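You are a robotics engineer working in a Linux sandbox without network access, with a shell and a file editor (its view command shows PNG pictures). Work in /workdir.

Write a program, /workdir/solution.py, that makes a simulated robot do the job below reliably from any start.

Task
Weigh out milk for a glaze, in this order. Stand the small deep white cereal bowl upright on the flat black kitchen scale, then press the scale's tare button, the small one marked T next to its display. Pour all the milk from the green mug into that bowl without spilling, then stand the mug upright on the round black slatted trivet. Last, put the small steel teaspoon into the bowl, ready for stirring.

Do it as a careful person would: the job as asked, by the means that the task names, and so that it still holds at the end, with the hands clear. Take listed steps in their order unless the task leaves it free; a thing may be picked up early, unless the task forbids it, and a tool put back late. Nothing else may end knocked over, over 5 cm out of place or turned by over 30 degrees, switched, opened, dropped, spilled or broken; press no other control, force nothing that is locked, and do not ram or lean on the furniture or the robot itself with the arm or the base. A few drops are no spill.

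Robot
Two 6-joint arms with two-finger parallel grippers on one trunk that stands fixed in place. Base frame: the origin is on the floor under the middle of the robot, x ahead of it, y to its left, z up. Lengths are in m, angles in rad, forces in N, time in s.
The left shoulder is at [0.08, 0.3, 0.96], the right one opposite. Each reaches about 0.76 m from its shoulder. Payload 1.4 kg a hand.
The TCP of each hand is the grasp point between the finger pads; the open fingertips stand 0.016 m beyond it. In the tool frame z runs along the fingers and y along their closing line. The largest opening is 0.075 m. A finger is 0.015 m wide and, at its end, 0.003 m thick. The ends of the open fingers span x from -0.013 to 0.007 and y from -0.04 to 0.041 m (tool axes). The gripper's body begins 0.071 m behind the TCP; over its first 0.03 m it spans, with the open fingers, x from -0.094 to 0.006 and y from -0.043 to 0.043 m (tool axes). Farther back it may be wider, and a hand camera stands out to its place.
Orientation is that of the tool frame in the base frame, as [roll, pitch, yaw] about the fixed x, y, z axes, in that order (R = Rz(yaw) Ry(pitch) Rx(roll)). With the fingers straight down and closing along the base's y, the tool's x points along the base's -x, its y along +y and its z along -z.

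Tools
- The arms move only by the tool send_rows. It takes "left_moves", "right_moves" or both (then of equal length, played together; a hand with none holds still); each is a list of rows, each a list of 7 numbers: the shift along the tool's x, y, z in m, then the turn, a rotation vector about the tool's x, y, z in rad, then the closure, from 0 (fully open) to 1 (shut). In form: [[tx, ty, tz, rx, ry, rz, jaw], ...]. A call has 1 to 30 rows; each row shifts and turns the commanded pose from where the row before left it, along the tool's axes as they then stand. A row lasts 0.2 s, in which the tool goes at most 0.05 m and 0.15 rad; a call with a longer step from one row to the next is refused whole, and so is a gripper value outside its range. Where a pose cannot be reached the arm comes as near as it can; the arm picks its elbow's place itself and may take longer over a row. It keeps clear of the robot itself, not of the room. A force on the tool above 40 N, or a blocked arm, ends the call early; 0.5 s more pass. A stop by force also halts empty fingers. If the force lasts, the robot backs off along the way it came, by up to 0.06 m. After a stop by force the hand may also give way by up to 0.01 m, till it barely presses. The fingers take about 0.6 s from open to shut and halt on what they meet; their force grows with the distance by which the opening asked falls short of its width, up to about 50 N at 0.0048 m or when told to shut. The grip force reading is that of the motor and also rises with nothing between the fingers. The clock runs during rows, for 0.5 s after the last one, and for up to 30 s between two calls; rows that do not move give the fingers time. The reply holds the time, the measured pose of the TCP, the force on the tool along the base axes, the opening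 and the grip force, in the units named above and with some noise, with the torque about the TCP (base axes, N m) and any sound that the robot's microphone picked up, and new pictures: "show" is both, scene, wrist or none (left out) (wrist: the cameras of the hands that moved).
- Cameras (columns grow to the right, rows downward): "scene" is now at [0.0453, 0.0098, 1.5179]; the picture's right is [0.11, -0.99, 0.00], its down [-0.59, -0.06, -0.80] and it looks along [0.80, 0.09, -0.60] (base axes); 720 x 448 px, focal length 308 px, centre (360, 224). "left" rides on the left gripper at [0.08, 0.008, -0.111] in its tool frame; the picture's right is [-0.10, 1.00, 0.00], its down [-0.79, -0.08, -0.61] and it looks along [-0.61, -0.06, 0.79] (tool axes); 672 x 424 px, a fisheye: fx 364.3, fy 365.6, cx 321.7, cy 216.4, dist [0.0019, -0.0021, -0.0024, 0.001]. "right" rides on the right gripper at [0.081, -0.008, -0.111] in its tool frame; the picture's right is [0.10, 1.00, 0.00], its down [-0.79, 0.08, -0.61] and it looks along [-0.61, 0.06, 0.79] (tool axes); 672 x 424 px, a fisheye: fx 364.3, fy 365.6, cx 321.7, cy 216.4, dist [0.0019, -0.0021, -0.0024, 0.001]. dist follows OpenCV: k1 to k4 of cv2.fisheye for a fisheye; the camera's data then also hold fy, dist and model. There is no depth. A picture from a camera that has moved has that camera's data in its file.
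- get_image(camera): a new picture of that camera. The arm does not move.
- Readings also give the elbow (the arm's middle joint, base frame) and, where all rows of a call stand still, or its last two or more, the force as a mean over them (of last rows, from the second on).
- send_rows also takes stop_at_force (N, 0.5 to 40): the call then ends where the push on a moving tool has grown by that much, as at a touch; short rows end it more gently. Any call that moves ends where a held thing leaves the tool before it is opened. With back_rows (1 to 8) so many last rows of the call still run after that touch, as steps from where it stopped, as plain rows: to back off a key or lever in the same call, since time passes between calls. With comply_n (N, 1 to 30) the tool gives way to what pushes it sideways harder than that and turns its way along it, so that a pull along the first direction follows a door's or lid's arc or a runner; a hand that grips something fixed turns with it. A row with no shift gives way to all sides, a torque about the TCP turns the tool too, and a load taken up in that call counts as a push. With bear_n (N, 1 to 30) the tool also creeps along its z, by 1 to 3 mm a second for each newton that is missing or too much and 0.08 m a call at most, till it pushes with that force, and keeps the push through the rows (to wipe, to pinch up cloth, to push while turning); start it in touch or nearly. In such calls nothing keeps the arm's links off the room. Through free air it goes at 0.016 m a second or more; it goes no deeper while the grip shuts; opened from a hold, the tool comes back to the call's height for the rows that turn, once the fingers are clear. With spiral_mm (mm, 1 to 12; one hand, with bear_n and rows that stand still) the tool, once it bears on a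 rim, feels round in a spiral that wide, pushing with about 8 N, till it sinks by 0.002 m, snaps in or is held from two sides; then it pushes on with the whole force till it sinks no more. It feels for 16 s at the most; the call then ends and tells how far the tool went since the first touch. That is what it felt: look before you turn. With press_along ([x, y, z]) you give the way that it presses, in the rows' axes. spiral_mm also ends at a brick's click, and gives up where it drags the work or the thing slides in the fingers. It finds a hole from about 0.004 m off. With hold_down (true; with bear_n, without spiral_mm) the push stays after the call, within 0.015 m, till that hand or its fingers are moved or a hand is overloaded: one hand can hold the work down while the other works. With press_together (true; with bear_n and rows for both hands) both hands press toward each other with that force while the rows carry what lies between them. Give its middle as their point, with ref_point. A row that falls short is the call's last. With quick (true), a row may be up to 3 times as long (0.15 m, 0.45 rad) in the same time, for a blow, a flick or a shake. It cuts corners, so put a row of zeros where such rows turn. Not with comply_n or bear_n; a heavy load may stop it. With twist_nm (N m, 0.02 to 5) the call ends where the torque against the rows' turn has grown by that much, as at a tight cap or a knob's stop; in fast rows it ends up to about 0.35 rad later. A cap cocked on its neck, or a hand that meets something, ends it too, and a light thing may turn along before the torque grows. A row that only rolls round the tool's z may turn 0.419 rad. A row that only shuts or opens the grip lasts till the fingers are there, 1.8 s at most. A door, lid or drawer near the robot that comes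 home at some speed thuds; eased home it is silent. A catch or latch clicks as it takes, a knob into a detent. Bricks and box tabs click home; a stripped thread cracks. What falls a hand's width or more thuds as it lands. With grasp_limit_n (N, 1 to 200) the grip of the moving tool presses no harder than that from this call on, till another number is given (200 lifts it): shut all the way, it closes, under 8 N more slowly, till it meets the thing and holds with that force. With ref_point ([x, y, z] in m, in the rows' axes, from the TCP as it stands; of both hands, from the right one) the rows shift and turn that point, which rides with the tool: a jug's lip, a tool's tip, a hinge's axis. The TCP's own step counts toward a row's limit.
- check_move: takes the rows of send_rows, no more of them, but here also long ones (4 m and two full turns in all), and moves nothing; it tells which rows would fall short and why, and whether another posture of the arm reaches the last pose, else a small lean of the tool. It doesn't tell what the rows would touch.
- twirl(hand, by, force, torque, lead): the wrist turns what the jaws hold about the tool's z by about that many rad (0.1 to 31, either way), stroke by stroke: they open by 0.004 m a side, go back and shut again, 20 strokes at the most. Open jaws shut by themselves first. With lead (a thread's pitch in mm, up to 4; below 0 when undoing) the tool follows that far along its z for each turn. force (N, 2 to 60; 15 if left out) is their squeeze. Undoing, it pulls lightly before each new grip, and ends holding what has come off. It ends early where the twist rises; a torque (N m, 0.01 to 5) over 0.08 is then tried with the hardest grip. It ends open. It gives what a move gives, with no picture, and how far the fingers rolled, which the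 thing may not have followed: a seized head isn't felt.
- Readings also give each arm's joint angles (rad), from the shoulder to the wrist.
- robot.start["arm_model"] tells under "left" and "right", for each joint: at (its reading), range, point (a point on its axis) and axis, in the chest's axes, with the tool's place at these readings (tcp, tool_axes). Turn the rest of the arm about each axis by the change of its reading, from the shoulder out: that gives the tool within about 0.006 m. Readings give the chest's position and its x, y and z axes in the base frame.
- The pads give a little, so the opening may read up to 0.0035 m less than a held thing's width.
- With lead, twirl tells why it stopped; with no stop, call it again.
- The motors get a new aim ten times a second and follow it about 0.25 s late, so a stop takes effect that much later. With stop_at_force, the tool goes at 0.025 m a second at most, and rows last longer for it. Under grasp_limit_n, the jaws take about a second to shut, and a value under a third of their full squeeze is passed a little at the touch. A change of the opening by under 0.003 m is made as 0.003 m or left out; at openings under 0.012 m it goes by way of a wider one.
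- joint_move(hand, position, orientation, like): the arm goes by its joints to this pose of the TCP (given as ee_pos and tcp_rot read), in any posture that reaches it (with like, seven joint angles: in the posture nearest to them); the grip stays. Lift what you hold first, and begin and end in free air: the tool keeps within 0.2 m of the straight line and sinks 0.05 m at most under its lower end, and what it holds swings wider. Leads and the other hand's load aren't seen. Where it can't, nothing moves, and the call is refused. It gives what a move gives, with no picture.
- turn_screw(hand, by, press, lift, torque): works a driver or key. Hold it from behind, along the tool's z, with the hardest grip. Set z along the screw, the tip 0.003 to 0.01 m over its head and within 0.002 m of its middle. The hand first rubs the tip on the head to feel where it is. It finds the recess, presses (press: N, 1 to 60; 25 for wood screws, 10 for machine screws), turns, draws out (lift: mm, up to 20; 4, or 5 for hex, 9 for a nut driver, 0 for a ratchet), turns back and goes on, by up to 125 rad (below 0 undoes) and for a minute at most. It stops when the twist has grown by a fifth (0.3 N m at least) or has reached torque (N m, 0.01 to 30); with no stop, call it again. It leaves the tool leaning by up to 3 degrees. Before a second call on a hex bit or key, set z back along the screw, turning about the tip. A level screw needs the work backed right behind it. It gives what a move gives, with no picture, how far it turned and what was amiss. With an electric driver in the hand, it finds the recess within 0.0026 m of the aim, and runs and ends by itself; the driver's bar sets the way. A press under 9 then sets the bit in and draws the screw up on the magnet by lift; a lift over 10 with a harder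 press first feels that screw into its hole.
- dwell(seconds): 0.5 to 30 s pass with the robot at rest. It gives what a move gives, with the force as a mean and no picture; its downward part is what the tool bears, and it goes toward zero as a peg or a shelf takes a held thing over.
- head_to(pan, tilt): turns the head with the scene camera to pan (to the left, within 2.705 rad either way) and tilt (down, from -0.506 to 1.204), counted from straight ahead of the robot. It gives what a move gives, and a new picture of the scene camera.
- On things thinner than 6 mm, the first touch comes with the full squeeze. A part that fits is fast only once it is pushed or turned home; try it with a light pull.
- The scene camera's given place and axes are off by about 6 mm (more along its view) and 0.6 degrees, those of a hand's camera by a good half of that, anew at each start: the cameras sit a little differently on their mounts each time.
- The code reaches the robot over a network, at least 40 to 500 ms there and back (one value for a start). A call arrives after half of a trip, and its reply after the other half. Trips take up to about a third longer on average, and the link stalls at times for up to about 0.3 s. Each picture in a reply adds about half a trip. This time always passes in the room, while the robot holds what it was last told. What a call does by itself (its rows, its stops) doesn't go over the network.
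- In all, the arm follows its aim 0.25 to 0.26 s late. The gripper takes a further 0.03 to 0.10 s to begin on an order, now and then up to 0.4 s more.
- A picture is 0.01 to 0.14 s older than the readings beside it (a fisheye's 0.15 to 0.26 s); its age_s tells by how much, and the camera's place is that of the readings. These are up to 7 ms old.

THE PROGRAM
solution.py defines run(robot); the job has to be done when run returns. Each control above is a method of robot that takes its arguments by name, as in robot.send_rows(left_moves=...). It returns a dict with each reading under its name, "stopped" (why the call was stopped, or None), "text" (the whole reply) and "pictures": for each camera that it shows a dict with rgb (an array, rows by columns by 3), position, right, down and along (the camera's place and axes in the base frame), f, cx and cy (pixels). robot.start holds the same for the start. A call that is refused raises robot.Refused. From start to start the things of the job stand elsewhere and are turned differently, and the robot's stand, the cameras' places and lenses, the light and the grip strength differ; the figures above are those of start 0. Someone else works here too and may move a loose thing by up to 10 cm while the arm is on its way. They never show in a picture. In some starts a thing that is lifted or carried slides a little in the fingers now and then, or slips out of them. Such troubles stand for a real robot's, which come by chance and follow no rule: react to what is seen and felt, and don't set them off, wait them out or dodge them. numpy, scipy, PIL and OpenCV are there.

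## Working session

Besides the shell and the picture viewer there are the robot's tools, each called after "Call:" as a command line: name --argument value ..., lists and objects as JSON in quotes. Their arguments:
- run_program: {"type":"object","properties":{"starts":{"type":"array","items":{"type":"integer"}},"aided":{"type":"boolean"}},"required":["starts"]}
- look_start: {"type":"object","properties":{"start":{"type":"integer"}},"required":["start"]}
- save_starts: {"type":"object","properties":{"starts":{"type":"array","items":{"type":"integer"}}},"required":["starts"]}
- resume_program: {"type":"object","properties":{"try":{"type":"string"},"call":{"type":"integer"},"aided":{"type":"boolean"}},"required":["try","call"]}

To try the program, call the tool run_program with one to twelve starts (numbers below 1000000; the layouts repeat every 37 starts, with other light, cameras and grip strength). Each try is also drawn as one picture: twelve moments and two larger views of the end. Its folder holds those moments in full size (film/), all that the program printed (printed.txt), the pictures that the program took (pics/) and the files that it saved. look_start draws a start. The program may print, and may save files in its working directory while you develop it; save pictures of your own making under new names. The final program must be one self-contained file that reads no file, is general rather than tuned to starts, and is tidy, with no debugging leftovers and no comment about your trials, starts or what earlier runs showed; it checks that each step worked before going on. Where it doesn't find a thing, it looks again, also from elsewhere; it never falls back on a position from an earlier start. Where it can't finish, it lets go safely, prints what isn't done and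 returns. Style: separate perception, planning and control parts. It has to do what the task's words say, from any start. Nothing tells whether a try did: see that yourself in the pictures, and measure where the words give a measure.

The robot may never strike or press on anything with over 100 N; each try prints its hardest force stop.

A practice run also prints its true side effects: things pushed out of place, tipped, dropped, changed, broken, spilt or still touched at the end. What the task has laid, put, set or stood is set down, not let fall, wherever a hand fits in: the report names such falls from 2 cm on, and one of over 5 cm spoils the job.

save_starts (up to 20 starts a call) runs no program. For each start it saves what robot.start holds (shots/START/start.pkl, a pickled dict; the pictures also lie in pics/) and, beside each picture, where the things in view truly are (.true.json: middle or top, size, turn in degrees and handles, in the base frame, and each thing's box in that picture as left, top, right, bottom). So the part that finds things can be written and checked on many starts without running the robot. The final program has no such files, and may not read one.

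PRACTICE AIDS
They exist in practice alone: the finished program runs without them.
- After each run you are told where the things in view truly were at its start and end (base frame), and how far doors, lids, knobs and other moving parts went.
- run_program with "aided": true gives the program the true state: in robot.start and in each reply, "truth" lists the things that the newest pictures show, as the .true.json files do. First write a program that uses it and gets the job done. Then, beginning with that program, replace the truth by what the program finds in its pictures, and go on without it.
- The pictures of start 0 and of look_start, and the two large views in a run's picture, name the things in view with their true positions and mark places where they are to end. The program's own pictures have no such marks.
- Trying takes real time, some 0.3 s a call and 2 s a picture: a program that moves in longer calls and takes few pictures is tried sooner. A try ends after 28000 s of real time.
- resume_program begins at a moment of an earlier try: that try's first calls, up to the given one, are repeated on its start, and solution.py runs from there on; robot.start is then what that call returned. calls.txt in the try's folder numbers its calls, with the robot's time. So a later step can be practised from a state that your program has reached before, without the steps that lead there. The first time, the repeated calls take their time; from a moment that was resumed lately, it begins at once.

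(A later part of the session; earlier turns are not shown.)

```bash
cd /workdir; cat src/c_find.py src/d_plan.py
```

```text
SPOON_BOWL_AT = 0.047
SPOON_REACH = 0.73
SPOON_SCORE = 0.15


def spoon_scores(belief, picture, places, yaws):
    """For each pose, how much a spoon's shape stands out from the table round it, as steel or as a
    dark line. Shapes that run on beyond the spoon's ends count less."""
    gap = max(0.003, 2.5 / picture.camera.pixels_per_metre(places.mean(0)))
    x = np.linspace(-0.066, 0.066, 23)
    half, z = np.interp(x, SPOON[:, 0], SPOON[:, 1]), np.interp(x, SPOON[:, 0], SPOON[:, 2])
    lines = [np.column_stack([x, y, z]) for y in (-half - gap, -0.6 * half, 0 * half, 0.6 * half, half + gap)]
    ends = [SPOON[end] * [1, 0, 1] + [sign * (gap + extra), 0, 0]
            for sign, end in ((-1, 0), (1, -1)) for extra in (0.002, 0.008, 0.016)]
    shape, beyond = placed(np.vstack(lines), places, yaws), placed(np.array(ends), places, yaws)
    ridge, overrun = -0.1, 0.0
    for kind in ("steel", "dark"):
        across, seen = (array.reshape(len(places), 5, -1) for array in picture.values(kind, shape))
        flanks = across[:, [0, 4]]
        ridge = np.clip(across[:, 1:4] - flanks.max(1, keepdims=True), ridge, 0.3)
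        table = np.median(flanks, axis=(1, 2))[:, None]
        overrun = np.clip(picture.values(kind, beyond)[0] - table - 0.08, overrun, 0.3)
    ridge = ridge.mean(1) * seen.all(1)
    overrun *= belief.gaps(beyond, ["table", "spoon"]) > 0.012
    return 0.5 * (ridge[:, x < 0.026].mean(1) + ridge[:, x > 0.026].mean(1)) - 0.7 * overrun.mean(1)


def find_spoon(belief, picture, region):
    """The pose of the teaspoon within a region, or None. Patches of steel suggest where its bowl is;
    those on other things, or far beyond the arm's reach, do not count."""
    grid = table_grid(region, 0.003)
    steel, seen = picture.values("steel", grid + 0.01 * UP)
    patches = (cv2.GaussianBlur(steel, (0, 0), 2.5) - cv2.GaussianBlur(steel, (0, 0), 7)) * seen
    peaks = (patches == cv2.dilate(patches, np.ones((7, 7)))) & (patches > 0.03)
    centres = grid[peaks][np.argsort(-patches[peaks])]
    centres = centres[belief.unhidden(centres + 0.01 * UP, picture.camera.pose.p, OUTLINED)]

    def best_near(guess, step, yaw_step, yaw_count):
        _, centre, yaw = guess
        steps = np.array(list(product(range(-2, 3), range(-2, 3), range(-yaw_count, yaw_count + 1))))
        yaws, centres = yaw + yaw_step * steps[:, 2], centre + step * steps * [1, 1, 0]
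        places = centres - SPOON_BOWL_AT * np.column_stack([np.cos(yaws), np.sin(yaws), 0 * yaws])
        scores = spoon_scores(belief, picture, places, yaws) - (places[:, 0] > SPOON_REACH)
        k = np.argmax(scores)
        return scores[k], centres[k], yaws[k]

    guesses = [best_near((0.0, centre, 0.0), 0.004, rad(4), 45) for centre in centres[:40]]
    guesses = [best_near(best_near(guess, 0.002, rad(1.5), 4), 0.0007, rad(0.5), 3)
               for guess in sorted(guesses, key=lambda guess: -guess[0])[:4]]
    score, centre, yaw = max(guesses, key=lambda guess: guess[0], default=(0.0, None, None))
    return upright(centre - SPOON_BOWL_AT * heading(yaw), yaw) if score > SPOON_SCORE else None


def steel_in_bowl(belief, picture):
    """The share of the white bowl's mouth through which something thin and dark shows."""
    steps = np.arange(-0.062, 0.0621, 0.001)
    grid = np.stack(np.meshgrid(steps, steps, [BOWL_H]), axis=-1)[:, :, 0]
    values, seen = picture.values("bright", belief.thing("bowl") @ grid)
    inside = seen & (np.hypot(grid[..., 0], grid[..., 1]) < 0.058)
    strokes = cv2.morphologyEx(np.where(inside, values, values.min()), cv2.MORPH_BLACKHAT, np.ones((25, 25), np.uint8))
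    return float(np.sum(inside & (strokes > 0.15)) / max(inside.sum(), 1))


HANDLE_YAWS = rad(np.arange(-180, 180, 2))


def handle_votes(belief, picture):
    """For each way that the mug may face, how well the picture shows a handle there: as green
    where it would stand out from the mug, and as a lighter band where it would lie before it."""
    mug, eye = belief.thing("mug"), picture.camera.pose.p
    points = placed(spread(MUG_HANDLE, 14, closed=False), mug.p[None], HANDLE_YAWS)
    glaze, seen = picture.values("glaze", points)
    stands_out = seen & belief.unhidden(points, eye, ("mug", "bowl"), behind=0.12)
    before = seen & ~stands_out & belief.unhidden(points, eye, ("mug", "bowl")) & (points[..., 2] > mug.p[2] + 0.05)
    aside = 0.011 * unit(np.cross(UP, mug.p - eye))
    left, middle, right = (picture.values("bright", points + k * aside)[0] for k in (-1, 0, 1))
    band = np.clip((middle - np.maximum(left, right)) / 0.1, -0.3, 1) * (glaze > 0)
    return (np.clip(glaze / 0.12, -1, 1) * stands_out + (band - 0.2) * before).sum(1)


def handle_yaw(votes):
    """The way that the mug faces, by the votes of its pictures, or None if they do not tell."""
    weights = np.exp(0.5 * (votes - votes.max()))
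    mean = weights @ np.exp(1j * HANDLE_YAWS) / weights.sum()
    return float(np.angle(mean)) if votes.max() > -2 and abs(mean) > 0.99 else None


def display_width(belief, picture):
    """The share of the scale's display that its text spans, or None if the display is not in plain view."""
    xs, ys = np.linspace(-0.45, 0.45, 91), np.linspace(-0.33, 0.33, 16)
    grid = np.stack(np.meshgrid(xs * DISPLAY_W, ys * DISPLAY_D, [0.0]), axis=-1)[:, :, 0]
    points = belief.thing("scale") @ (grid + DISPLAY_AT)
    values, seen = picture.values("bright", points)
    seen &= belief.unhidden(points, picture.camera.pose.p, ("mug", "bowl"))
    strokes = cv2.morphologyEx(values, cv2.MORPH_BLACKHAT, np.ones((1, 17), np.uint8))
    ink = np.sort(strokes, axis=0)[-2]
    width = float(np.ptp(xs[ink >= 0.35 * ink.max()]))
    return width if seen.all() and ink.max() > 0.12 and width > 0.38 else None


# ======================================================================================
# Planning
# ======================================================================================

def hand_spheres(opening):
    """Spheres (x, y, z, radius in tool axes) that outline a hand."""
    finger = np.array([[-0.003, 0.002, 0.013, 0.004], [-0.001, 0.003, 0.0, 0.004], [-0.017, 0.003, 0.0, 0.004],
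                       [-0.003, 0.007, -0.02, 0.007], [-0.028, 0.006, -0.02, 0.007],
                       [-0.008, 0.013, -0.052, 0.013], [-0.044, 0.012, -0.052, 0.013]]) + [0, opening / 2, 0, 0]
    body = [[x, y, -0.086, 0.015] for x in (-0.08, -0.044, -0.008) for y in (-0.035, 0.0, 0.035)]
    camera = [[0.088, -0.012, -0.12, 0.016], [0.088, 0.012, -0.12, 0.016], [0.05, 0, -0.117, 0.01]]
    wrist = [[-0.044, 0, z, 0.038] for z in (-0.13, -0.17, -0.2)]
    return np.vstack([finger, finger * [1, -1, 1, 1], body, camera, wrist])


def thing_spheres(name, pose, swell=0.0):
    """Spheres that outline a thing at a pose."""
    if name == "spoon":
        return np.column_stack([pose @ (SPOON * [1, 0, 1]), SPOON[:, 1] + swell])
    rings = BOWL_WALL if name == "bowl" else [(MUG_R, z) for z in np.linspace(0, MUG_H, 9)]
    points = pose @ np.vstack([circle(radius, z, 16) for radius, z in rings])
    return np.column_stack([points, np.full(len(points), swell)])


def stood_off(pose, share=1.0):
    """The pose from which the fingers come in to a grasp, or that share of the way to it."""
    return pose.shifted(share * (0.012 * UP - 0.042 * pose.R[:, 2]))


class Planner:
    """Tells which poses one arm can take, how much room the hand has there, and how it gets there."""

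    def __init__(self, side, belief):
        self.side, self.belief, self.kinematics = side, belief, belief.kinematics[side]

    def pose_at(self, q):
        read = self.kinematics.pose(q)
        return read.twisted(self.belief.hand_errors(self.side, q, read.R) @ self.belief.mean)

    def joints(self, pose):
        """The motor angles that truly put the hand at this pose, and the stretch that is left."""
        q, slack = self.kinematics.solve(pose)
        for _ in range(2 if slack > -0.04 else 0):
            error = self.belief.hand_errors(self.side, q, pose.R) @ self.belief.mean
            q, slack = self.kinematics.solve(pose.twisted(-error))
        return q, slack

    def margin(self, pose):
        """About how far the pose lies inside the arm's range (m)."""
        q, slack = self.joints(pose)
        return min(slack, 0.15 * (self.kinematics.room(q) - 0.03))

    def pulled_in(self, pose, slack=0.005):
        """The pose, drawn level toward the shoulder as far as the arm's length asks."""
        for _ in range(4):
            missing = slack - self.joints(pose)[1]
            if missing < 1e-4:
                break
            pose = pose.shifted(-missing * heading(self.kinematics.bearing(pose @ self.kinematics.wrist)))
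        return pose

    def clearance(self, pose, spheres, ignore=()):
        return float(np.min(self.belief.gaps(pose @ spheres[:, :3], ignore) - spheres[:, 3]))

    def route(self, start, goal, opening, level=False):
        """Poses by way of which the hand and its load get to the goal clear of everything: along
        straight lines where the load has to stay level, else by the joints."""
        spheres, load = hand_spheres(opening), self.belief.carried(self.side)
        if load:
            spheres = np.vstack([spheres, thing_spheres(load, self.belief.in_hand(load))])
        wanted, climb = (0.022, 0.2) if level else (0.03, 0.1)
        ends = [(pose.p, self.clearance(pose, spheres) - 0.003) for pose in (start, goal)]

        def spare(a, b):
            qa, qb = self.joints(a)[0], self.joints(b)[0]
            poses = [a.toward(b, s) if level else self.pose_at(qa + s * (qb - qa)) for s in np.linspace(0, 1, 14)[1:]]
            return min(self.clearance(pose, spheres) - min(wanted, *(gap + climb * norm(pose.p - p) for p, gap in ends))
                       for pose in poses)

        best = (-np.inf, None)
        lifts = (0.0, 0.02, 0.045, 0.07, 0.11) if level else (0.0, 0.04, 0.08, 0.13)
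        for first, last in sorted(product(lifts, lifts), key=sum):
            stops = [self.pulled_in(pose.shifted(lift * UP)) for pose, lift in ((start, first), (goal, last)) if lift]
            stops.append(self.pulled_in(goal))
            best = max(best, (min(map(spare, [start] + stops, stops)), stops), key=lambda route: route[0])
            if best[0] >= 0:
                break
        return best[1]

    def parking(self):
        sign = self.kinematics.sign
        return tool_at(self.kinematics.base + [0.24, 0.1 * sign, 0.1], 0.3 * sign, rad(62))

    def viewpoint(self, target, pitch, swing=0.0, roll=0.0):
        """A free pose near the one asked for, from which the hand's camera looks at the target."""
        bearing = self.kinematics.bearing(target)
        for share, distance, lower in product((1.0, 0.6, 0.0), np.arange(0.14, 0.3, 0.02), rad([0, 8, 16])):
            pose = tool_at(target, bearing + share * swing, pitch - lower, roll, point=(0, 0, distance))
            if self.margin(pose) > 0.015 and self.clearance(pose, hand_spheres(FULL_OPENING)) > 0.04:
                return pose
        raise Setback("there is no free place to look from")


def first_fitting(candidates, margin_of, wanted, what):
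    """The first candidate with the margin that is wanted, else the one with the widest margin."""
    best = (0.0, None)
    for candidate in candidates:
        best = max(best, (margin_of(candidate), candidate), key=lambda pair: pair[0])
        if best[0] >= wanted:
            break
    if best[1] is None:
        raise Setback(f"there is no way to {what}")
    return best[1]


def plan_set_down(plan, name, spot):
    """The hand's pose at which the held thing stands on a spot. If the thing has slid so far that
    the hand then has no room, it is left leaning on its foot's edge, from where it rights itself."""
    now, in_hand = plan.belief.thing(name), plan.belief.in_hand(name)
    kept = now.yaw + plan.kinematics.bearing(spot) - plan.kinematics.bearing(now.p)

    def hand_for(yaw, lean):
        pose = upright(spot, yaw) @ in_hand.inverse()
        across = heading(azimuth(pose.R[:, 2]) + np.pi / 2)
        return pose.turned(lean * across, spot).shifted(FOOT_R[name] * np.sin(lean) * UP)

    def margin_of(pose):
        return min(plan.margin(pose) + 0.01, plan.clearance(pose, hand_spheres(0.045))) - 0.004

    for lean in rad([0, 5, 10, 15, 20, 25, 30]):
        poses = [hand_for(kept + aside, lean) for aside in rad(sorted(range(-90, 91, 6), key=abs))]
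        if any(margin_of(pose) > 0 for pose in poses):
            break
    return first_fitting(poses, margin_of, 0.014, f"set the {name} down")


# ---- the bowl and the scale

BOWL_OPENING = 0.036
FINGERTIP = np.array([0.0, 0.0, 0.0175])


def bowl_spot(belief):
    """The middle of the scale's plate, or a little nearer to the arms where that is far for them."""
    spot, shift = belief.thing("scale") @ [0, 0.008, SCALE_H], np.zeros(3)
    for side, easy_reach in (("right", 0.74), ("left", 0.68)):
        arm = belief.kinematics[side]
        shift -= max(arm.distance(spot + shift) - easy_reach, 0) * heading(arm.bearing(spot))
    return spot + shift * 0.03 / max(norm(shift), 0.03)


def rim_pinch(around, lean, flare=rad(18), depth=0.027, wall=0.004):
    """The pose, in the bowl's frame, that pinches its wall at an angle round it, leaning along the rim."""
    out = heading(around)
    down, along = -np.sin(flare) * out - np.cos(flare) * UP, np.sign(lean) * np.cross(UP, out)
    cos, sin = np.cos(lean), abs(np.sin(lean))
    x, z = sin * down - cos * along, cos * down + sin * along
    R = np.column_stack([x, np.cross(z, x), z])
    chord = depth * sin / cos + 0.015 * cos
    radius = (BOWL_R + np.sqrt((BOWL_R - wall) ** 2 - (chord / 2) ** 2)) / 2
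    corner = BOWL_H * UP + radius * out + depth * down + (depth * sin / cos - chord / 2) * along
    return Pose(corner - R @ [0.003, 0, 0.017], R)


def plan_bowl_grasp(plan, spot):
    """The most upright pinch, in the bowl's frame, with which the arm also reaches the spot."""
    bowl = plan.belief.thing("bowl")
    bearing = plan.kinematics.bearing(bowl.p)
    placed_at = upright(spot, bowl.yaw + plan.kinematics.bearing(spot) - bearing)
    choices = product((10, 20, 30, 37, 44, 50, 56, 62), (0, 20, 35, 50, 65, 80), (1, -1))
    grasps = (rim_pinch(bearing - bowl.yaw + np.pi + sign * rad(aside), sign * rad(lean)) for lean, aside, sign in choices)

    def margin_of(grasp):
        poses = bowl @ grasp, placed_at @ grasp, placed_at.shifted(0.02 * UP) @ grasp
        room = min(plan.clearance(pose, hand_spheres(BOWL_OPENING), ["bowl"]) for pose in poses[:2])
        return min(room - 0.005, *map(plan.margin, poses))

    return first_fitting(grasps, margin_of, 0.008, "carry the bowl to the scale")


def plan_press(plans):
    """The side of the arm that is to press the tare button, and the pose, in the scale's frame, at
    which its shut fingers just touch it."""
    scale = plans[0].belief.thing("scale")
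    button = scale @ BUTTON
    choices = product((54, 50, 46), plans, (0, 15, -15, 30, -30), (-80, 80))
    presses = ((plan, tool_at(button, plan.kinematics.bearing(button) + rad(swing), rad(pitch), rad(roll), FINGERTIP))
               for pitch, plan, swing, roll in choices)

    def margin_of(press):
        plan, pose = press
        room = plan.clearance(pose, hand_spheres(0.0), ["scale", "table"])
        return min(room, plan.margin(pose.shifted(0.015 * UP)) + 0.005)

    plan, pose = first_fitting(presses, margin_of, 0.016, "reach the tare button")
    return plan.side, scale.inverse() @ pose


# ---- the mug

MUG_OPENING = 0.045
HANDLE_PITCHES = rad([30, 27, 24, 35, 21])
# Pinches of the wall, from the firmest to the one that reaches farthest: pitch, and how far the tips pass the axis.
PINCHES = [(rad(28), 0.005), (rad(22), 0.005), (rad(17), 0.005), (rad(15), 0.0), (rad(13), -0.005),
           (rad(13), -0.009), (rad(13), -0.013)]


def handle_grasp(pitch, skew=0.0):
    """The pose, in the mug's frame, that takes it by the handle."""
    return tool_at(np.array([0.064, 0, 0.09 - 0.046 * pitch]), np.pi + skew, pitch)


def wall_pinch(bearing, side, pitch, ahead):
    """The pose, in the mug's frame, that pinches its wall just under the rim, on its left (1) or right (-1)."""
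    corner = (MUG_H - 0.004 - 0.015 * pitch) * UP + turn(UP * bearing) @ [ahead, side * (MUG_R - 0.004), 0]
    return tool_at(corner, bearing, pitch, point=(0.003, 0, 0.017))


def room_at_mug(plan, pose):
    """The room that the hand has to take a pose at the mug, and to come in to it."""
    room = plan.margin(pose) + 0.003
    for stage in (pose, stood_off(pose)) if room > 0 else ():
        room = min(room, plan.clearance(stage, hand_spheres(MUG_OPENING), ["mug", "handle"]))
    return room


def plan_handle_grasp(plan, mug, pitches, skews=(0,)):
    """A grasp by the handle for the mug at this pose, or None."""
    if np.cos(mug.yaw - plan.kinematics.bearing(mug.p)) > -0.2:
        return None
    grasps = (handle_grasp(pitch, rad(skew)) for skew, pitch in product(skews, pitches))
    return next((grasp for grasp in grasps if room_at_mug(plan, mug @ grasp) > 0.009), None)


def mug_places(plan):
    """Free places near the mug that lie amid the other things, and so on the table."""
    belief, mug = plan.belief, plan.belief.thing("mug")
    feet = [belief.thing(name) @ circle(radius, 0, 12) for name, radius in
            (("scale", SCALE_W / 2), ("trivet", TRIVET_R), ("mug", MUG_R), ("spoon", 0.015)) if name in belief.resting()]
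    hull = cv2.convexHull(np.vstack(feet)[:, :2].astype(np.float32))
    out = heading(plan.kinematics.bearing(mug.p))
    places = [mug.p - back * out + aside * np.cross(UP, out)
              for back, aside in product(np.arange(0, 0.16, 0.025), np.arange(-0.075, 0.08, 0.025))]

    def free(place):
        way = mug.p + np.linspace(0, 1, 9)[:, None] * (place - mug.p) + 0.012 * UP
        gaps = plan.belief.gaps(way, ["mug", "handle", "table"]) - MUG_R
        inside = cv2.pointPolygonTest(hull, place[:2].tolist(), True)
        return gaps.min() >= min(gaps[0] - 0.001, 0.012) and gaps[-1] > 0.012 and inside > MUG_R

    return [mug.p] + [place for place in places if norm(place - mug.p) > 0.001 and free(place)]


def plan_mug_turn(plan, pitches):
    """The next pinch (in the mug's frame) and the pose to slide the mug to with it, on the shortest
    way to a mug whose handle can be taken. Angles are counted in steps from the handle."""
    mug, step, steps = plan.belief.thing("mug"), rad(10), np.arange(36)
    handle = np.column_stack([MUG_HANDLE[1:-1], np.full(len(MUG_HANDLE) - 2, 0.007)])

    def clears_handle(k, side):
        return np.abs(wrap(k * step + side * np.pi / 2)) > rad(55)

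    def room(place, k, side, pinch):
        return room_at_mug(plan, upright(place, mug.yaw) @ wall_pinch(k * step, side, *pinch))

    def facing(place):
        return steps[np.cos(mug.yaw + steps * step - plan.kinematics.bearing(place)) > 0.2]

    def handle_is_free(pose):
        return plan.clearance(pose, handle, ["mug", "handle", "table"]) > 0.004

    def effort_left(place):
        """For each turn of the mug, the number of pinches that it would still need at this place."""
        poses = [upright(place, mug.yaw + k * step) for k in steps]
        fits = np.array([plan_handle_grasp(plan, pose, pitches) is not None for pose in poses])
        effort = np.where(fits, 0.15 * sum(~np.roll(fits, shift) for shift in (-2, -1, 1, 2)), np.inf)
        ways = {side: [k for k in facing(place) if room(place, k, side, PINCHES[1]) > 0.013] for side in (1, -1)}
        for _, side in product(range(4 if all(map(handle_is_free, poses)) else 0), ways):
            for a, b in product(ways[side], repeat=2):
                effort = np.minimum(effort, np.where(clears_handle(a - steps, side), 1, np.inf) + np.roll(effort, a - b))
        return effort

    def slides_freely(pinch, goal, least):
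        poses = (mug.toward(goal, share) for share in np.linspace(1, 0, 9)[:-1])
        return all(room_at_mug(plan, pose @ pinch) > least and handle_is_free(pose) for pose in poses)

    picks = [(wall_pinch(a * step, side, *pinch), rank, min(room(mug.p, a, side, pinch), 0.012))
             for a, side, (rank, pinch) in product(facing(mug.p), (1, -1), enumerate(PINCHES)) if clears_handle(a, side)]
    least = min(0.008, max(spare for _, _, spare in picks) - 0.001)
    options = []
    for place in mug_places(plan):
        effort, way = effort_left(place), norm(place - mug.p)
        for (pinch, rank, spare), k in product(picks, range(-14, 15)):
            if spare > max(least, -0.005) and np.isfinite(effort[k]) and (k or way):
                cost = effort[k] + 1.5 * way + 0.01 * abs(k) + 0.15 * rank - 50 * spare
                options.append((cost, pinch, spare, upright(place, mug.yaw + k * step)))
    for _, pinch, spare, goal in sorted(options, key=lambda option: option[0]):
        if slides_freely(pinch, goal, spare - 0.002):
            return pinch, goal
    raise Setback("there is no way to turn the mug's handle toward the hand")


class Pour:
    """A way to tip the mug to the left over the bowl. The lip moves in over the rim as the mug
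    tips, and stays as low as the room between mug and bowl allows."""

    TOP = rad(116)
    TILTS, BACK = rad([0, 20, 40, 70, 116]), [0.105, 0.07, 0.045, 0.035, 0.015]
    HEIGHTS = np.arange(0.02, 0.13, 0.004)

    def __init__(self, plan, in_hand):
        self.plan, self.in_hand = plan, in_hand
        self.margin, self.short, self.lip, self.ways = -np.inf, 0.0, 0.0, (0.0, 0.0)
        for short in (0.0, 0.01, 0.02, 0.03):
            for lip in rad([-90, -80, -100, -70, -110, -60]):
                margins, ways = zip(*(self.best_way(tilt, short, lip) for tilt in (rad(45), self.TOP)))
                if min(margins) > self.margin + 0.001:
                    self.margin, self.short, self.lip, self.ways = min(margins), short, lip, ways
            if self.margin > 0.008:
                break

    def best_way(self, tilt, short, lip):
        """The margin of reach at one tilt, and the direction of pouring that gives it."""
        return max((min(self.plan.margin(self.pose_for(tilt, short, lip, way)), 0.015) - 0.002 * abs(way - np.pi / 2), way)
                   for way in rad(np.arange(45, 136, 15)))

    def pose_for(self, tilt, short, lip, way):
        bowl = self.plan.belief.thing("bowl")
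        bearing = self.plan.kinematics.bearing(bowl.p)
        toward = heading(bearing + way)
        R = turn(np.cross(UP, toward) * tilt) @ turn(UP * (bearing + way - lip))
        at = bowl.p + BOWL_H * UP - np.interp(tilt, self.TILTS, self.BACK) * toward - short * heading(bearing)
        pose = Pose(at - R @ (MUG_R * heading(lip) + MUG_H * UP), R) @ self.in_hand.inverse()
        spheres = np.vstack([hand_spheres(0.014), thing_spheres("mug", self.in_hand, 0.006)])
        points = pose @ spheres[:, :3] + self.HEIGHTS[:, None, None] * UP
        room = np.min(self.plan.belief.gaps(points, ["mug", "handle", "spoon"]) - spheres[:, 3], axis=1)
        return pose.shifted(np.interp(0.012, np.maximum.accumulate(room), self.HEIGHTS) * UP)

    def pose(self, tilt):
        """The hand's pose at a tilt, for the mug as it now sits in the fingers."""
        self.in_hand = self.plan.belief.in_hand("mug")
        return self.pose_for(tilt, self.short, self.lip, np.interp(tilt, [rad(45), self.TOP], self.ways))


def pouring_pitches(plan):
    """The pitches of the grasp by the handle with which the arm reaches over the bowl best."""
    margins = np.array([Pour(plan, handle_grasp(pitch).inverse()).margin for pitch in HANDLE_PITCHES])
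    if margins.max() < -0.005:
        raise Setback("the bowl is out of reach for pouring")
    return HANDLE_PITCHES[margins >= min(0.005, margins.max() - 0.003)]


# ---- the spoon

SPOON_OPENING = 0.032
SPOON_RELEASE = 0.02
SPOON_HELD_AT = -0.018


def plan_spoon_grasp(plan):
    """The pose, in the spoon's frame, that has the shut fingertips on the table under its arched handle."""
    spoon = plan.belief.thing("spoon")
    choices = sorted(product((20, 12, 28), range(-32, 33, 4), range(-24, 25, 4)),
                     key=lambda c: abs(c[0] - 20) + abs(c[1]) + 0.7 * abs(c[2]))
    turns = (turn(UP * rad(skew)) @ turn([rad(aside), 0, 0]) @ turn([0, -rad(lean), 0]) @ np.diag([1, -1, -1])
             for lean, aside, skew in choices)
    grasps = (Pose([SPOON_HELD_AT, 0, 0.009] - R @ [-0.002, 0, 0.006], R) for R in turns)

    def margin_of(grasp):
        room = plan.clearance(spoon @ grasp, hand_spheres(SPOON_OPENING), ["spoon", "table"])
        return min(room, plan.margin(spoon @ grasp), plan.margin((spoon @ grasp).shifted(0.02 * UP)) + 0.003)

    return first_fitting(grasps, margin_of, 0.006, "take the spoon")


def plan_spoon_rest(plan):
    """The hand's pose, in the bowl's frame, at which the held spoon lies as flat in the bowl as the fingers allow."""
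    bowl, in_hand = plan.belief.thing("bowl"), plan.belief.in_hand("spoon")
    bearing, shaft = plan.kinematics.bearing(bowl.p), spread(SPOON * [1, 0, 1], 40, closed=False)
    wall = bowl @ np.vstack([circle(radius - 0.002, z, 72) for radius, z in [*spread(BOWL_WALL[2:], 6, False), BOWL_WALL[-1]]])
    hand, options = hand_spheres(SPOON_RELEASE), []
    for swing, pitch, roll in product(range(-45, 46, 15), range(0, 56, 6), range(-105, 106, 5)):
        pose = tool_at(bowl.p + 0.013 * UP, bearing + rad(swing), rad(pitch), rad(roll), in_hand @ shaft[-1])
        along = (pose @ in_hand).R[:, 0]
        slope = np.arcsin(-along[2])
        for past in (0.02, 0.01, 0.0, -0.01) if rad(32) < slope < rad(60) else ():
            options.append((slope - 4 * past + 0.1 * abs(rad(swing)), pose.shifted(past * unit(along * [1, 1, 0]))))

    def off_wall(points):
        return np.linalg.norm(points[:, None] - wall, axis=-1).min(1) - 0.002

    def margin_of(pose):
        room = min(plan.margin(pose), plan.margin(pose.shifted(0.05 * UP)) + 0.01)
        for stage in (pose, pose.shifted(-0.015 * pose.R[:, 2])) if room > 0 else ():
            room = min(room, np.min(off_wall(stage @ hand[:, :3]) - hand[:, 3]), plan.clearance(stage, hand, ["bowl"]))
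        return min(room, off_wall(pose @ in_hand @ shaft).min() + 0.003) if room > 0 else room

    poses = (pose for _, pose in sorted(options, key=lambda option: option[0]))
    return bowl.inverse() @ first_fitting(poses, margin_of, 0.008, "lay the spoon into the bowl")
```

```bash
cd /workdir; cat src/e_ctl.py
```

```text
# ======================================================================================
# Control
# ======================================================================================

class Link:
    """The robot, with its newest readings and the sounds heard so far."""

    def __init__(self, robot):
        self.robot, self.reply, self.sounds = robot, robot.start, []
        self.halted = False

    def call(self, tool, **arguments):
        try:
            reply = getattr(self.robot, tool)(**arguments)
        except self.robot.Refused as refusal:
            self.halted = True
            raise Setback(f"{tool} was refused: {refusal}") from refusal
        self.sounds.append(reply.get("heard") or "")
        self.reply = {**self.reply, **reply}
        if reply.get("stopped"):
            self.halted = True
            raise Setback(f"{tool} was stopped: {reply['stopped']}")


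class Arm:
    """Moves one hand through true poses. The joints are soft and stick, so the command leads the
    aim by the friction, by the sag under a load, and by whatever else the readings show."""

    FRICTION = rad([0.15, 0.8, 0.65, 0.5, 0.33, 0.33])
    SOFTNESS = 1 / np.array([80, 80, 80, 10, 10, 10])
    BENDING = np.array([0, -0.5, 1, -0.5, 0, 0])
    LEAST_BEND = 0.24
    ROW_TIME = 0.2

    def __init__(self, side, link, belief):
        self.side, self.link, self.belief = side, link, belief
        self.plan = Planner(side, belief)
        self.kinematics = self.plan.kinematics
        self.closure, self.opened = 0.0, FULL_OPENING
        self.weight, self.weight_at = 0.0, np.zeros(3)
        self.catch_up()

    def catch_up(self):
        """Start from the readings, as after a stop: the command is then where the joints would be without load."""
        self.aim = self.kinematics.solve(read_pose(self.link.reply, self.side))[0]
        self.weight = max(self.weight, 0.0)
        self.command = self.kinematics.pose(self.aim - self.weight * self.sag(self.aim))
        self.lead, self.bias = np.zeros(6), np.zeros(6)
        self.parked = False

    def anchor(self):
        """Give the present command outright, so that rows again start from a known one."""
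        self.link.call("joint_move", hand=self.side, position=self.command.p.tolist(),
                       orientation=Rotation.from_matrix(self.command.R).as_euler("xyz").tolist())

    @property
    def opening(self):
        return self.link.reply[self.side + "_opening"]

    @property
    def pose(self):
        """Where the hand truly is."""
        return self.belief.hand(self.side)

    @property
    def aimed(self):
        """Where the hand is meant to be."""
        return self.plan.pose_at(self.aim)

    def sag(self, q):
        """How far the joints give for each newton that the hand carries."""
        lever = self.kinematics.pose(q).R @ self.weight_at
        return self.SOFTNESS * (self.kinematics.jacobian(q).T @ np.r_[np.cross(lever, -UP), -UP])

    def weigh(self):
        """The load on the hand, reckoned from how far the joints hang from their aim. How the elbow
        is bent is left out, since that hardly moves the hand when the arm is stretched."""
        patterns = np.column_stack([self.sag(self.aim), self.BENDING]) / self.FRICTION[:, None]
        hang = (read_joints(self.link.reply, self.side) - self.aim - self.bias) / self.FRICTION
        return float(np.clip(self.weight + np.linalg.lstsq(patterns, hang, rcond=None)[0][0], 2.2, 5.5))

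    def rows_through(self, path, weight=None, rows_each=1):
        """Rows along a path of joint angles, over which the load made up for changes to `weight`."""
        rows = []
        weights = np.linspace(self.weight, self.weight if weight is None else weight, len(path) + 1)[1:]
        for q, self.weight in zip(path, weights):
            self.lead = np.clip(self.lead + 3 * (q - self.aim), -self.FRICTION, self.FRICTION)
            self.bias *= np.exp(-norm(q - self.aim) / 0.5)
            self.aim = q
            motors = q + self.lead + self.bias - self.weight * self.sag(q)
            motors += max(self.kinematics.straight + self.LEAST_BEND - motors[2], 0) * self.BENDING
            motors = np.clip(motors, *(self.kinematics.limits + [0.01, -0.01]).T)
            origin, goal = self.command, self.kinematics.pose(motors)
            twist = origin.twist_to(goal)
            count = rows_each + int(max(norm(twist[:3]) / 0.145, norm(twist[3:]) / 0.048))
            for k in range(1, count + 1):
                target = origin.toward(goal, k / count)
                step = self.command.inverse() @ target
                rows.append([*step.p.tolist(), *turn_of(step.R).tolist(), self.closure])
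                self.command = target
        return rows

    def send(self, rows, **options):
        for first in range(0, len(rows), 30):
            self.link.call("send_rows", **{self.side + "_moves": rows[first:first + 30]}, **options)

    def follow(self, pose_at, speed, turn_rate, in_joints=False, weight=None):
        """Follow a path, given as a function of the share done, with a gentle start and end."""
        as_pose = self.kinematics.pose if in_joints else (lambda pose: pose)
        probes = [as_pose(pose_at(share)) for share in np.linspace(0, 1, 9)]
        twists = np.array([a.twist_to(b) for a, b in zip(probes, probes[1:])])
        seconds = max(np.linalg.norm(twists[:, 3:], axis=1).sum() / speed,
                      np.linalg.norm(twists[:, :3], axis=1).sum() / turn_rate,
                      0.0 if weight is None else abs(weight - self.weight) / 2.5)
        count = int(np.ceil(seconds / self.ROW_TIME)) + 1
        pace = np.minimum(np.minimum(np.arange(count) + 0.7, np.arange(count)[::-1] + 0.7), 3.0)
        path = [pose_at(share) for share in np.cumsum(pace) / pace.sum()]
        if not in_joints:
            path = [self.plan.joints(self.plan.pulled_in(pose))[0] for pose in path]
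        self.parked = False
        self.send(self.rows_through(path, weight))

    def line(self, goal, speed=0.07, turn_rate=0.4, weight=None):
        origin = self.aimed
        self.follow(lambda share: origin.toward(goal, share), speed, turn_rate, weight=weight)

    def travel(self, goal, speed=0.17):
        """Go to a pose by the joints, round whatever stands in the way."""
        for stop in self.plan.route(self.aimed, goal, self.opening):
            origin, target = self.aim, self.plan.joints(stop)[0]
            self.follow(lambda share: origin + share * (target - origin), speed, 3.3 * speed, in_joints=True)

    def carry(self, goal):
        """Go to a pose along straight lines, which keep the load level."""
        for stop in self.plan.route(self.aimed, goal, self.opening, level=True):
            self.line(stop)

    def settle(self, goal, tolerance=0.002):
        """Creep until the readings put the hand at the goal; each try may miss it by a little more."""
        goal = self.plan.pulled_in(goal)
        for allowed in tolerance * np.array([1.0, 1.3, 2.0, 2.5]):
            twist = self.pose.twist_to(goal)
            if norm(twist[3:]) < allowed and norm(twist[:3]) < 12 * allowed:
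                break
            target = self.plan.joints(goal)[0]
            J = self.kinematics.jacobian(target) * np.array([0.15] * 3 + [1.0] * 3)[:, None]
            error = np.linalg.solve(J.T @ J + 0.015 ** 2 * np.eye(6), J.T @ np.r_[0.15 * twist[:3], twist[3:]])
            reverse = (error * self.lead < 0) & (np.abs(error) > 0.003)
            self.bias += np.clip(error - (target - self.aim), -0.03, 0.03)
            self.lead = np.where(reverse, -0.4 * self.lead, self.lead)
            self.send(self.rows_through([target], rows_each=3))

    def bear(self, weight, at=None):
        """Where the hand is, take up a load that acts at a point; below 0 the hand presses down."""
        if at is not None:
            self.weight_at = self.aimed.inverse() @ at
        self.line(self.aimed, weight=weight)

    def grip(self, opening, force=200):
        self.closure = float(np.clip(1 - opening / FULL_OPENING, 0, 1))
        self.send([[0.0] * 6 + [self.closure]] * 2, grasp_limit_n=force)

    def open(self, opening):
        """Set the opening that the fingers come with, and go back to when they let go."""
        self.opened = opening
        self.grip(opening)

    def park(self):
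        if not self.parked:
            self.travel(self.plan.parking())
            self.anchor()
            self.parked = True
```

```bash
cd /workdir; cat src/f_job.py
```

```text
# ======================================================================================
# The job
# ======================================================================================

class Job:
    """The steps of the job. Each starts from what is seen and held, so it can be begun afresh."""

    TRIES = 8
    WORKPLACE = (0.42, 0.92, -0.55, 0.65)
    HEAD_POSES = ((0.05, 0.78), (0.35, 0.66), (-0.25, 0.66))
    HELD_BETWEEN = {"bowl": (0.003, 0.018), "mug": (0.007, 0.02), "spoon": (0.0006, 0.016)}
    LONGEST_SLIDE = 0.024
    ZERO_WIDTH = 0.535

    def __init__(self, robot):
        self.link = Link(robot)
        self.belief = Belief(self.link)
        self.left, self.right = self.arms = [Arm(side, self.link, self.belief) for side in SIDES]
        self.taken_from = {}

    # ---- looking

    def snap(self, source):
        self.link.call("get_image", camera=source)
        return self.belief.take(source)

    def outlooks(self):
        """Pictures of the table from one place after another."""
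        for pan, tilt in self.HEAD_POSES:
            self.link.call("head_to", pan=pan, tilt=tilt)
            yield self.belief.take("scene")
        self.link.call("head_to", pan=self.HEAD_POSES[0][0], tilt=self.HEAD_POSES[0][1])
        for arm in self.arms:
            if not self.belief.carried(arm.side):
                arm.travel(tool_at(arm.kinematics.base + [0.36, -0.13 * arm.kinematics.sign, 0.17], 0.0, rad(70)))
                yield self.snap(arm.side)
                arm.park()

    def survey(self, *needed):
        """Look over the table until the things that are needed have been seen. Whatever has been
        moved is searched for near its last place first."""
        belief, seen = self.belief, set(self.belief.carrier)
        for picture in self.outlooks():
            supports = belief.update(picture)
            for name in (*OUTLINED, "spoon"):
                if name in seen or (supports.get(name) or 0) >= belief.SUPPORTED:
                    seen.add(name)
                elif name in needed or supports.get(name) is not None:
                    near = [region_round(belief.thing(name).p, 0.14)] if belief.knows(name) else []
                    if any(belief.locate(picture, name, region) for region in near + [self.WORKPLACE]):
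                        seen.add(name)
            if seen.issuperset(needed):
                return
        raise Setback("cannot find the " + " and the ".join(sorted(set(needed) - seen)))

    def look(self, arm, *needed, fingers=False):
        """Correct the belief by a picture from the hand, and by one from the head if it holds something.
        A thing that is needed and has been moved is searched for; if it has gone far, plans are void."""
        belief, load = self.belief, self.belief.carried(arm.side)
        if load:
            self.check_hold(arm)
            belief.loosen(load)
        pictures = [self.snap(arm.side)]
        if fingers:
            belief.fit_fingers(pictures[0])
        supports = [belief.update(pictures[0])]
        if load and needed:
            pictures.append(self.snap("scene"))
            supports.append(belief.update(pictures[1]))
        for name in needed:
            shown, place = [support[name] for support in supports if support[name] is not None], belief.thing(name).p
            if shown and max(shown) < belief.SUPPORTED:
                found = any(belief.locate(picture, name, region_round(place, 0.12)) for picture in pictures)
                if not found or norm(belief.thing(name).p - place) > 0.025:
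                    raise Setback(f"the {name} is not where it was")
        return pictures[0]

    def view(self, arm, name, pitch, swing=0, roll=0, point=(0, 0, 0)):
        """Look at a point of a thing from close by (angles in degrees)."""
        arm.travel(arm.plan.viewpoint(self.belief.thing(name) @ point, rad(pitch), rad(swing), rad(roll)))
        return self.look(arm, name, fingers=True)

    def scale_shows_zero(self, arm):
        """Read the display with a free hand's camera, and take that hand away again."""
        for pitch, swing, roll in ((68, 0, 0), (50, -15, 60), (50, 15, -60)):
            width = display_width(self.belief, self.view(arm, "scale", pitch, swing, roll, DISPLAY_AT))
            if width is not None:
                arm.park()
                return width < self.ZERO_WIDTH
        raise Setback("cannot read the scale's display")

    def spoon_lies_in_bowl(self):
        arm = self.left
        shows = any(steel_in_bowl(self.belief, self.view(arm, "bowl", *outlook, point=(0, 0, 0.05))) > 0.008
                    for outlook in ((50, -20, 70), (50, 20, -70)))
        arm.park()
        return shows

    def find_handle(self, arm):
        """Look at the mug from several sides until it is plain where its handle points."""
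        votes = 0
        for count, outlook in enumerate(((45, 30, -75), (45, -30, 75), (55, 0, 0), (35, 50, -75), (35, -50, 75))):
            votes = votes + handle_votes(self.belief, self.view(arm, "mug", *outlook, point=(0, 0, 0.04)))
            if count and handle_yaw(votes) is not None:
                return self.belief.turn_to("mug", handle_yaw(votes))
        raise Setback("cannot see the mug's handle")

    def stands_on(self, name, base, within):
        offset = self.belief.thing(name).p - self.belief.thing(base).p
        return name not in self.belief.carrier and norm(offset[:2]) < within and offset[2] > 0.01

    # ---- handling

    def holds(self, arm):
        load = self.belief.carried(arm.side)
        return load is not None and self.HELD_BETWEEN[load][0] < arm.opening < self.HELD_BETWEEN[load][1]

    def holds_well(self, arm):
        return self.holds(arm) and self.belief.slide(self.belief.carried(arm.side)) < self.LONGEST_SLIDE

    def check_hold(self, arm):
        if not self.holds(arm):
            raise Setback(f"the {self.belief.carried(arm.side)} is not in the fingers")

    def reach_for(self, arm, name, grasp, opening):
        """Bring the open fingers round a thing, by a grasp that is given in the thing's frame."""
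        def goal(share):
            return stood_off(self.belief.thing(name) @ grasp, share)

        arm.open(opening)
        arm.travel(goal(1.0))
        arm.settle(goal(1.0), 0.005)
        self.look(arm, name)
        arm.line(goal(0.22), speed=0.04)
        arm.settle(goal(0.22))
        self.look(arm, name)
        arm.line(goal(0.0), speed=0.015)
        arm.settle(goal(0.0), 0.0015)

    def lift(self, arm, name, weight):
        """Shut the fingers on a thing and raise it a little."""
        self.taken_from[name] = pose = self.belief.thing(name)
        arm.grip(0.0)
        self.belief.put(name, pose, arm.side)
        self.check_hold(arm)
        arm.bear(weight, at=pose.p + 0.04 * UP)
        arm.line(arm.aimed.shifted(0.03 * UP), speed=0.03)
        for _ in range(2 if weight else 0):
            arm.bear(arm.weigh())
        self.check_hold(arm)

    def set_down(self, arm, name, spot, *base):
        """Stand the held thing on a spot, which is given as a function of the belief."""
        self.look(arm, *base)
        arm.carry(plan_set_down(arm.plan, name, spot()).shifted(0.02 * UP))
        self.look(arm, *base)
        goal = plan_set_down(arm.plan, name, spot())
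        arm.line(goal.shifted(0.008 * UP), speed=0.03)
        arm.line(goal.shifted(-0.003 * UP), speed=0.015)
        self.let_go(arm)
        self.withdraw(arm)

    def put_back(self, arm):
        load = self.belief.carried(arm.side)
        self.set_down(arm, load, lambda: self.taken_from[load].p)

    def let_go(self, arm):
        """Hand the load over to what lies under it, and open the fingers."""
        load = self.belief.carried(arm.side)
        if load:
            pose = self.belief.thing(load)
            self.belief.put(load, upright(np.r_[pose.p[:2], self.belief.height_under(pose.p)], pose.yaw))
        if arm.weight:
            arm.bear(0.0)
        arm.grip(arm.opened)

    def withdraw(self, arm):
        arm.line(stood_off(arm.aimed), speed=0.03)
        arm.park()
        arm.open(FULL_OPENING)

    def turn_mug(self, arm, pitches):
        """Pinch the mug's wall and turn it on the table, with most of its weight taken off."""
        pinch, goal = plan_mug_turn(arm.plan, pitches)
        self.reach_for(arm, "mug", pinch, MUG_OPENING)
        mug, hand = self.belief.thing("mug"), arm.aimed
        for opening in (0.03, 0.02, 0.0):
            arm.grip(opening, force=35)
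        if arm.opening > 0.002:
            arm.bear(2.3, at=mug.p + 0.04 * UP)
            arm.follow(lambda share: mug.toward(goal, share) @ mug.inverse() @ hand, 0.035, 0.28)
        self.belief.put("mug", goal if arm.opening > 0.002 else mug)
        self.let_go(arm)
        arm.line(stood_off(arm.aimed), speed=0.03)

    def take_mug(self, pitches):
        """Take the mug by its handle, after turning it as often as that asks."""
        arm = self.right
        for _ in range(7):
            self.find_handle(arm)
            mug = self.belief.thing("mug")
            grasp = plan_handle_grasp(arm.plan, mug, pitches, skews=sorted(range(-32, 33, 8), key=abs))
            if grasp:
                self.reach_for(arm, "mug", grasp, MUG_OPENING)
                for opening in (0.033, 0.027, 0.021, 0.015):
                    arm.grip(opening)
                if self.belief.locate(self.snap(arm.side), "mug", region_round(mug.p, 0.05)):
                    self.belief.turn_to("mug", azimuth(arm.pose.p - self.belief.thing("mug").p))
                return self.lift(arm, "mug", 3.5)
            self.turn_mug(arm, pitches)
        raise Setback("the mug's handle does not come round")

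    # ---- the steps

    def stand_bowl(self):
        arm = self.left
        if not self.holds(arm):
            self.survey(*OUTLINED, "spoon")
            if self.stands_on("bowl", "scale", 0.045):
                return
            self.view(arm, "scale", 60)
            self.view(arm, "bowl", 65, -15, -50)
            self.reach_for(arm, "bowl", plan_bowl_grasp(arm.plan, bowl_spot(self.belief)), BOWL_OPENING)
            self.lift(arm, "bowl", 3.0)
        self.set_down(arm, "bowl", lambda: bowl_spot(self.belief), "scale")
        self.survey("bowl", "scale")
        if not self.stands_on("bowl", "scale", 0.045):
            raise Setback("the bowl does not stand on the scale")

    def press_tare(self):
        side, press = plan_press([arm.plan for arm in self.arms])
        arm = self.arms[SIDES.index(side)]

        def above(height):
            return (self.belief.thing("scale") @ press).shifted(height * UP)

        self.view(arm, "scale", 55, 0, -60, DISPLAY_AT)
        arm.open(0.0)
        arm.travel(stood_off(above(0.01), 0.7))
        self.look(arm, "scale")
        arm.line(above(0.012), speed=0.03)
        arm.settle(above(0.012))
        self.look(arm, "scale")
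        arm.settle(above(0.01))
        self.link.sounds.clear()
        arm.line(above(-0.003), speed=0.02)
        for force in (1.5, 3.0, 4.5):
            if not any("click" in sound for sound in self.link.sounds):
                arm.bear(-force, at=arm.aimed @ FINGERTIP)
        arm.line(stood_off(above(0.003)), speed=0.03, weight=0.0)
        if not self.scale_shows_zero(arm):
            raise Setback("the scale does not show zero")
        arm.open(FULL_OPENING)

    def pour_milk(self):
        arm = self.right
        if self.holds(arm) and not self.holds_well(arm):
            self.put_back(arm)
        if not self.holds(arm):
            self.survey("bowl", "mug")
            self.take_mug(pouring_pitches(arm.plan))

        def check_grasp(*needed):
            self.look(arm, *needed)
            if not self.holds_well(arm):
                raise Setback("the mug has slid too far in the fingers")

        check_grasp("bowl")
        pour = Pour(arm.plan, self.belief.in_hand("mug"))
        arm.carry(pour.pose(0.0))
        check_grasp("bowl")
        for tilt in rad([20, 40]):
            arm.line(pour.pose(tilt), speed=0.04, turn_rate=0.25, weight=arm.weigh())
            check_grasp("bowl")
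        for tilt in np.linspace(rad(40), Pour.TOP, 10)[1:]:
            arm.line(pour.pose(tilt), speed=0.04, turn_rate=0.12, weight=arm.weigh())
            self.look(arm)
        for tilt in (Pour.TOP - rad(8), Pour.TOP) * 2:
            self.link.call("dwell", seconds=1.0)
            arm.line(pour.pose(tilt), turn_rate=0.7)
        self.link.call("dwell", seconds=2.0)
        self.look(arm)
        emptied = self.belief.thing("mug").tilt > rad(105)
        for tilt in rad([90, 65, 40, 20, 0]):
            arm.line(pour.pose(tilt), speed=0.06)
        arm.carry(plan_set_down(arm.plan, "mug", self.taken_from["mug"].p).shifted(0.025 * UP))
        if self.scale_shows_zero(self.left) or not emptied:
            raise Setback("the milk has not all gone into the bowl")

    def stand_mug(self):
        arm = self.right
        if not self.holds(arm):
            self.survey("mug", "trivet")
            if self.stands_on("mug", "trivet", 0.04):
                return
            self.take_mug(HANDLE_PITCHES)
        self.set_down(arm, "mug", lambda: self.belief.thing("trivet") @ (TRIVET_H * UP), "trivet")
        self.survey("mug", "trivet")
        if not self.stands_on("mug", "trivet", 0.04):
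            raise Setback("the mug does not stand on the trivet")

    def take_spoon(self):
        arm = self.left
        self.survey("spoon", "bowl")
        grasp, spoon = plan_spoon_grasp(arm.plan), self.belief.thing("spoon")
        arm.travel(spoon @ grasp.shifted([0.04, 0, 0.045]))
        if not self.belief.locate(self.look(arm, fingers=True), "spoon", region_round(spoon.p, 0.075)):
            raise Setback("the spoon is not where it was")
        goal = self.belief.thing("spoon") @ plan_spoon_grasp(arm.plan)

        def on_table(opening, height=0.0):
            return goal.shifted((abs(goal.R[2, 1]) * opening / 2 + height) * UP)

        arm.open(SPOON_OPENING)
        arm.line(on_table(SPOON_OPENING, 0.014), speed=0.05)
        arm.settle(on_table(SPOON_OPENING, 0.014))
        arm.line(on_table(SPOON_OPENING, -0.003), speed=0.02)
        arm.bear(-2.0, at=goal.p)
        for opening in (0.022, 0.014):
            arm.grip(opening)
            arm.line(on_table(opening - 0.006, -0.003), speed=0.02)
        self.lift(arm, "spoon", 0.0)

    def lay_spoon(self):
        arm = self.left
        if not self.holds(arm):
            if "spoon" in self.taken_from and self.spoon_lies_in_bowl():
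                return
            self.take_spoon()
        rest = plan_spoon_rest(arm.plan)

        def above(height):
            return (self.belief.thing("bowl") @ rest).shifted(height * UP)

        arm.travel(above(0.075), speed=0.1)
        self.look(arm, "bowl")
        arm.line(above(0.028), speed=0.04)
        arm.settle(above(0.028), 0.003)
        self.look(arm, "bowl")
        arm.line(above(0.0), speed=0.02)
        arm.open(SPOON_RELEASE)
        self.belief.forget("spoon")
        arm.line(arm.aimed.shifted(-0.04 * arm.aimed.R[:, 2]), speed=0.02)
        if not self.spoon_lies_in_bowl():
            raise Setback("the spoon does not lie in the bowl")

    # ---- going through with it

    def recover(self):
        """Raise full hands a little, take empty ones out of the way, and see how things now stand."""
        halted, self.link.halted = self.link.halted, False
        for arm in self.arms if halted else ():
            arm.catch_up()
        for arm in self.arms:
            if self.holds(arm) and halted:
                arm.line(arm.aimed.shifted(0.025 * UP), speed=0.03)
                arm.anchor()
            elif not self.holds(arm) and not arm.parked:
                self.let_go(arm)
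                self.withdraw(arm)
        self.survey()

    def attempt(self, step):
        """Try a step until it has worked; returns whether it has."""
        for count in range(self.TRIES):
            try:
                if count:
                    self.recover()
                step()
                return True
            except Setback as setback:
                print(f"Setback: {setback}.")
        return False

    def put_all_back(self):
        for arm in filter(self.holds, self.arms):
            self.put_back(arm)

    def put_all_down(self):
        """Lower whatever is still held onto what lies under it, and take the hands away."""
        for arm in filter(self.holds, self.arms):
            load = self.belief.carried(arm.side)
            gap = self.belief.gaps(thing_spheres(load, self.belief.thing(load))[:, :3]).min()
            arm.line(arm.aimed.shifted(-max(gap, 0.0) * UP), speed=0.02)
            self.let_go(arm)
        self.recover()

    def begin(self):
        for arm in self.arms:
            arm.park()

    def do(self):
        steps = [("move the arms out of view", self.begin),
                 ("stand the bowl on the scale", self.stand_bowl),
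                 ("press tare", self.press_tare),
                 ("pour the milk into the bowl", self.pour_milk),
                 ("stand the mug on the trivet", self.stand_mug),
                 ("put the teaspoon into the bowl", self.lay_spoon)]
        while steps and self.attempt(steps[0][1]):
            steps.pop(0)
        if steps:
            self.attempt(self.recover)
            self.attempt(self.put_all_back)
            self.attempt(self.put_all_down)
            print("Not done: " + "; ".join(name for name, _ in steps) + ".")


def run(robot):
    Job(robot).do()
```

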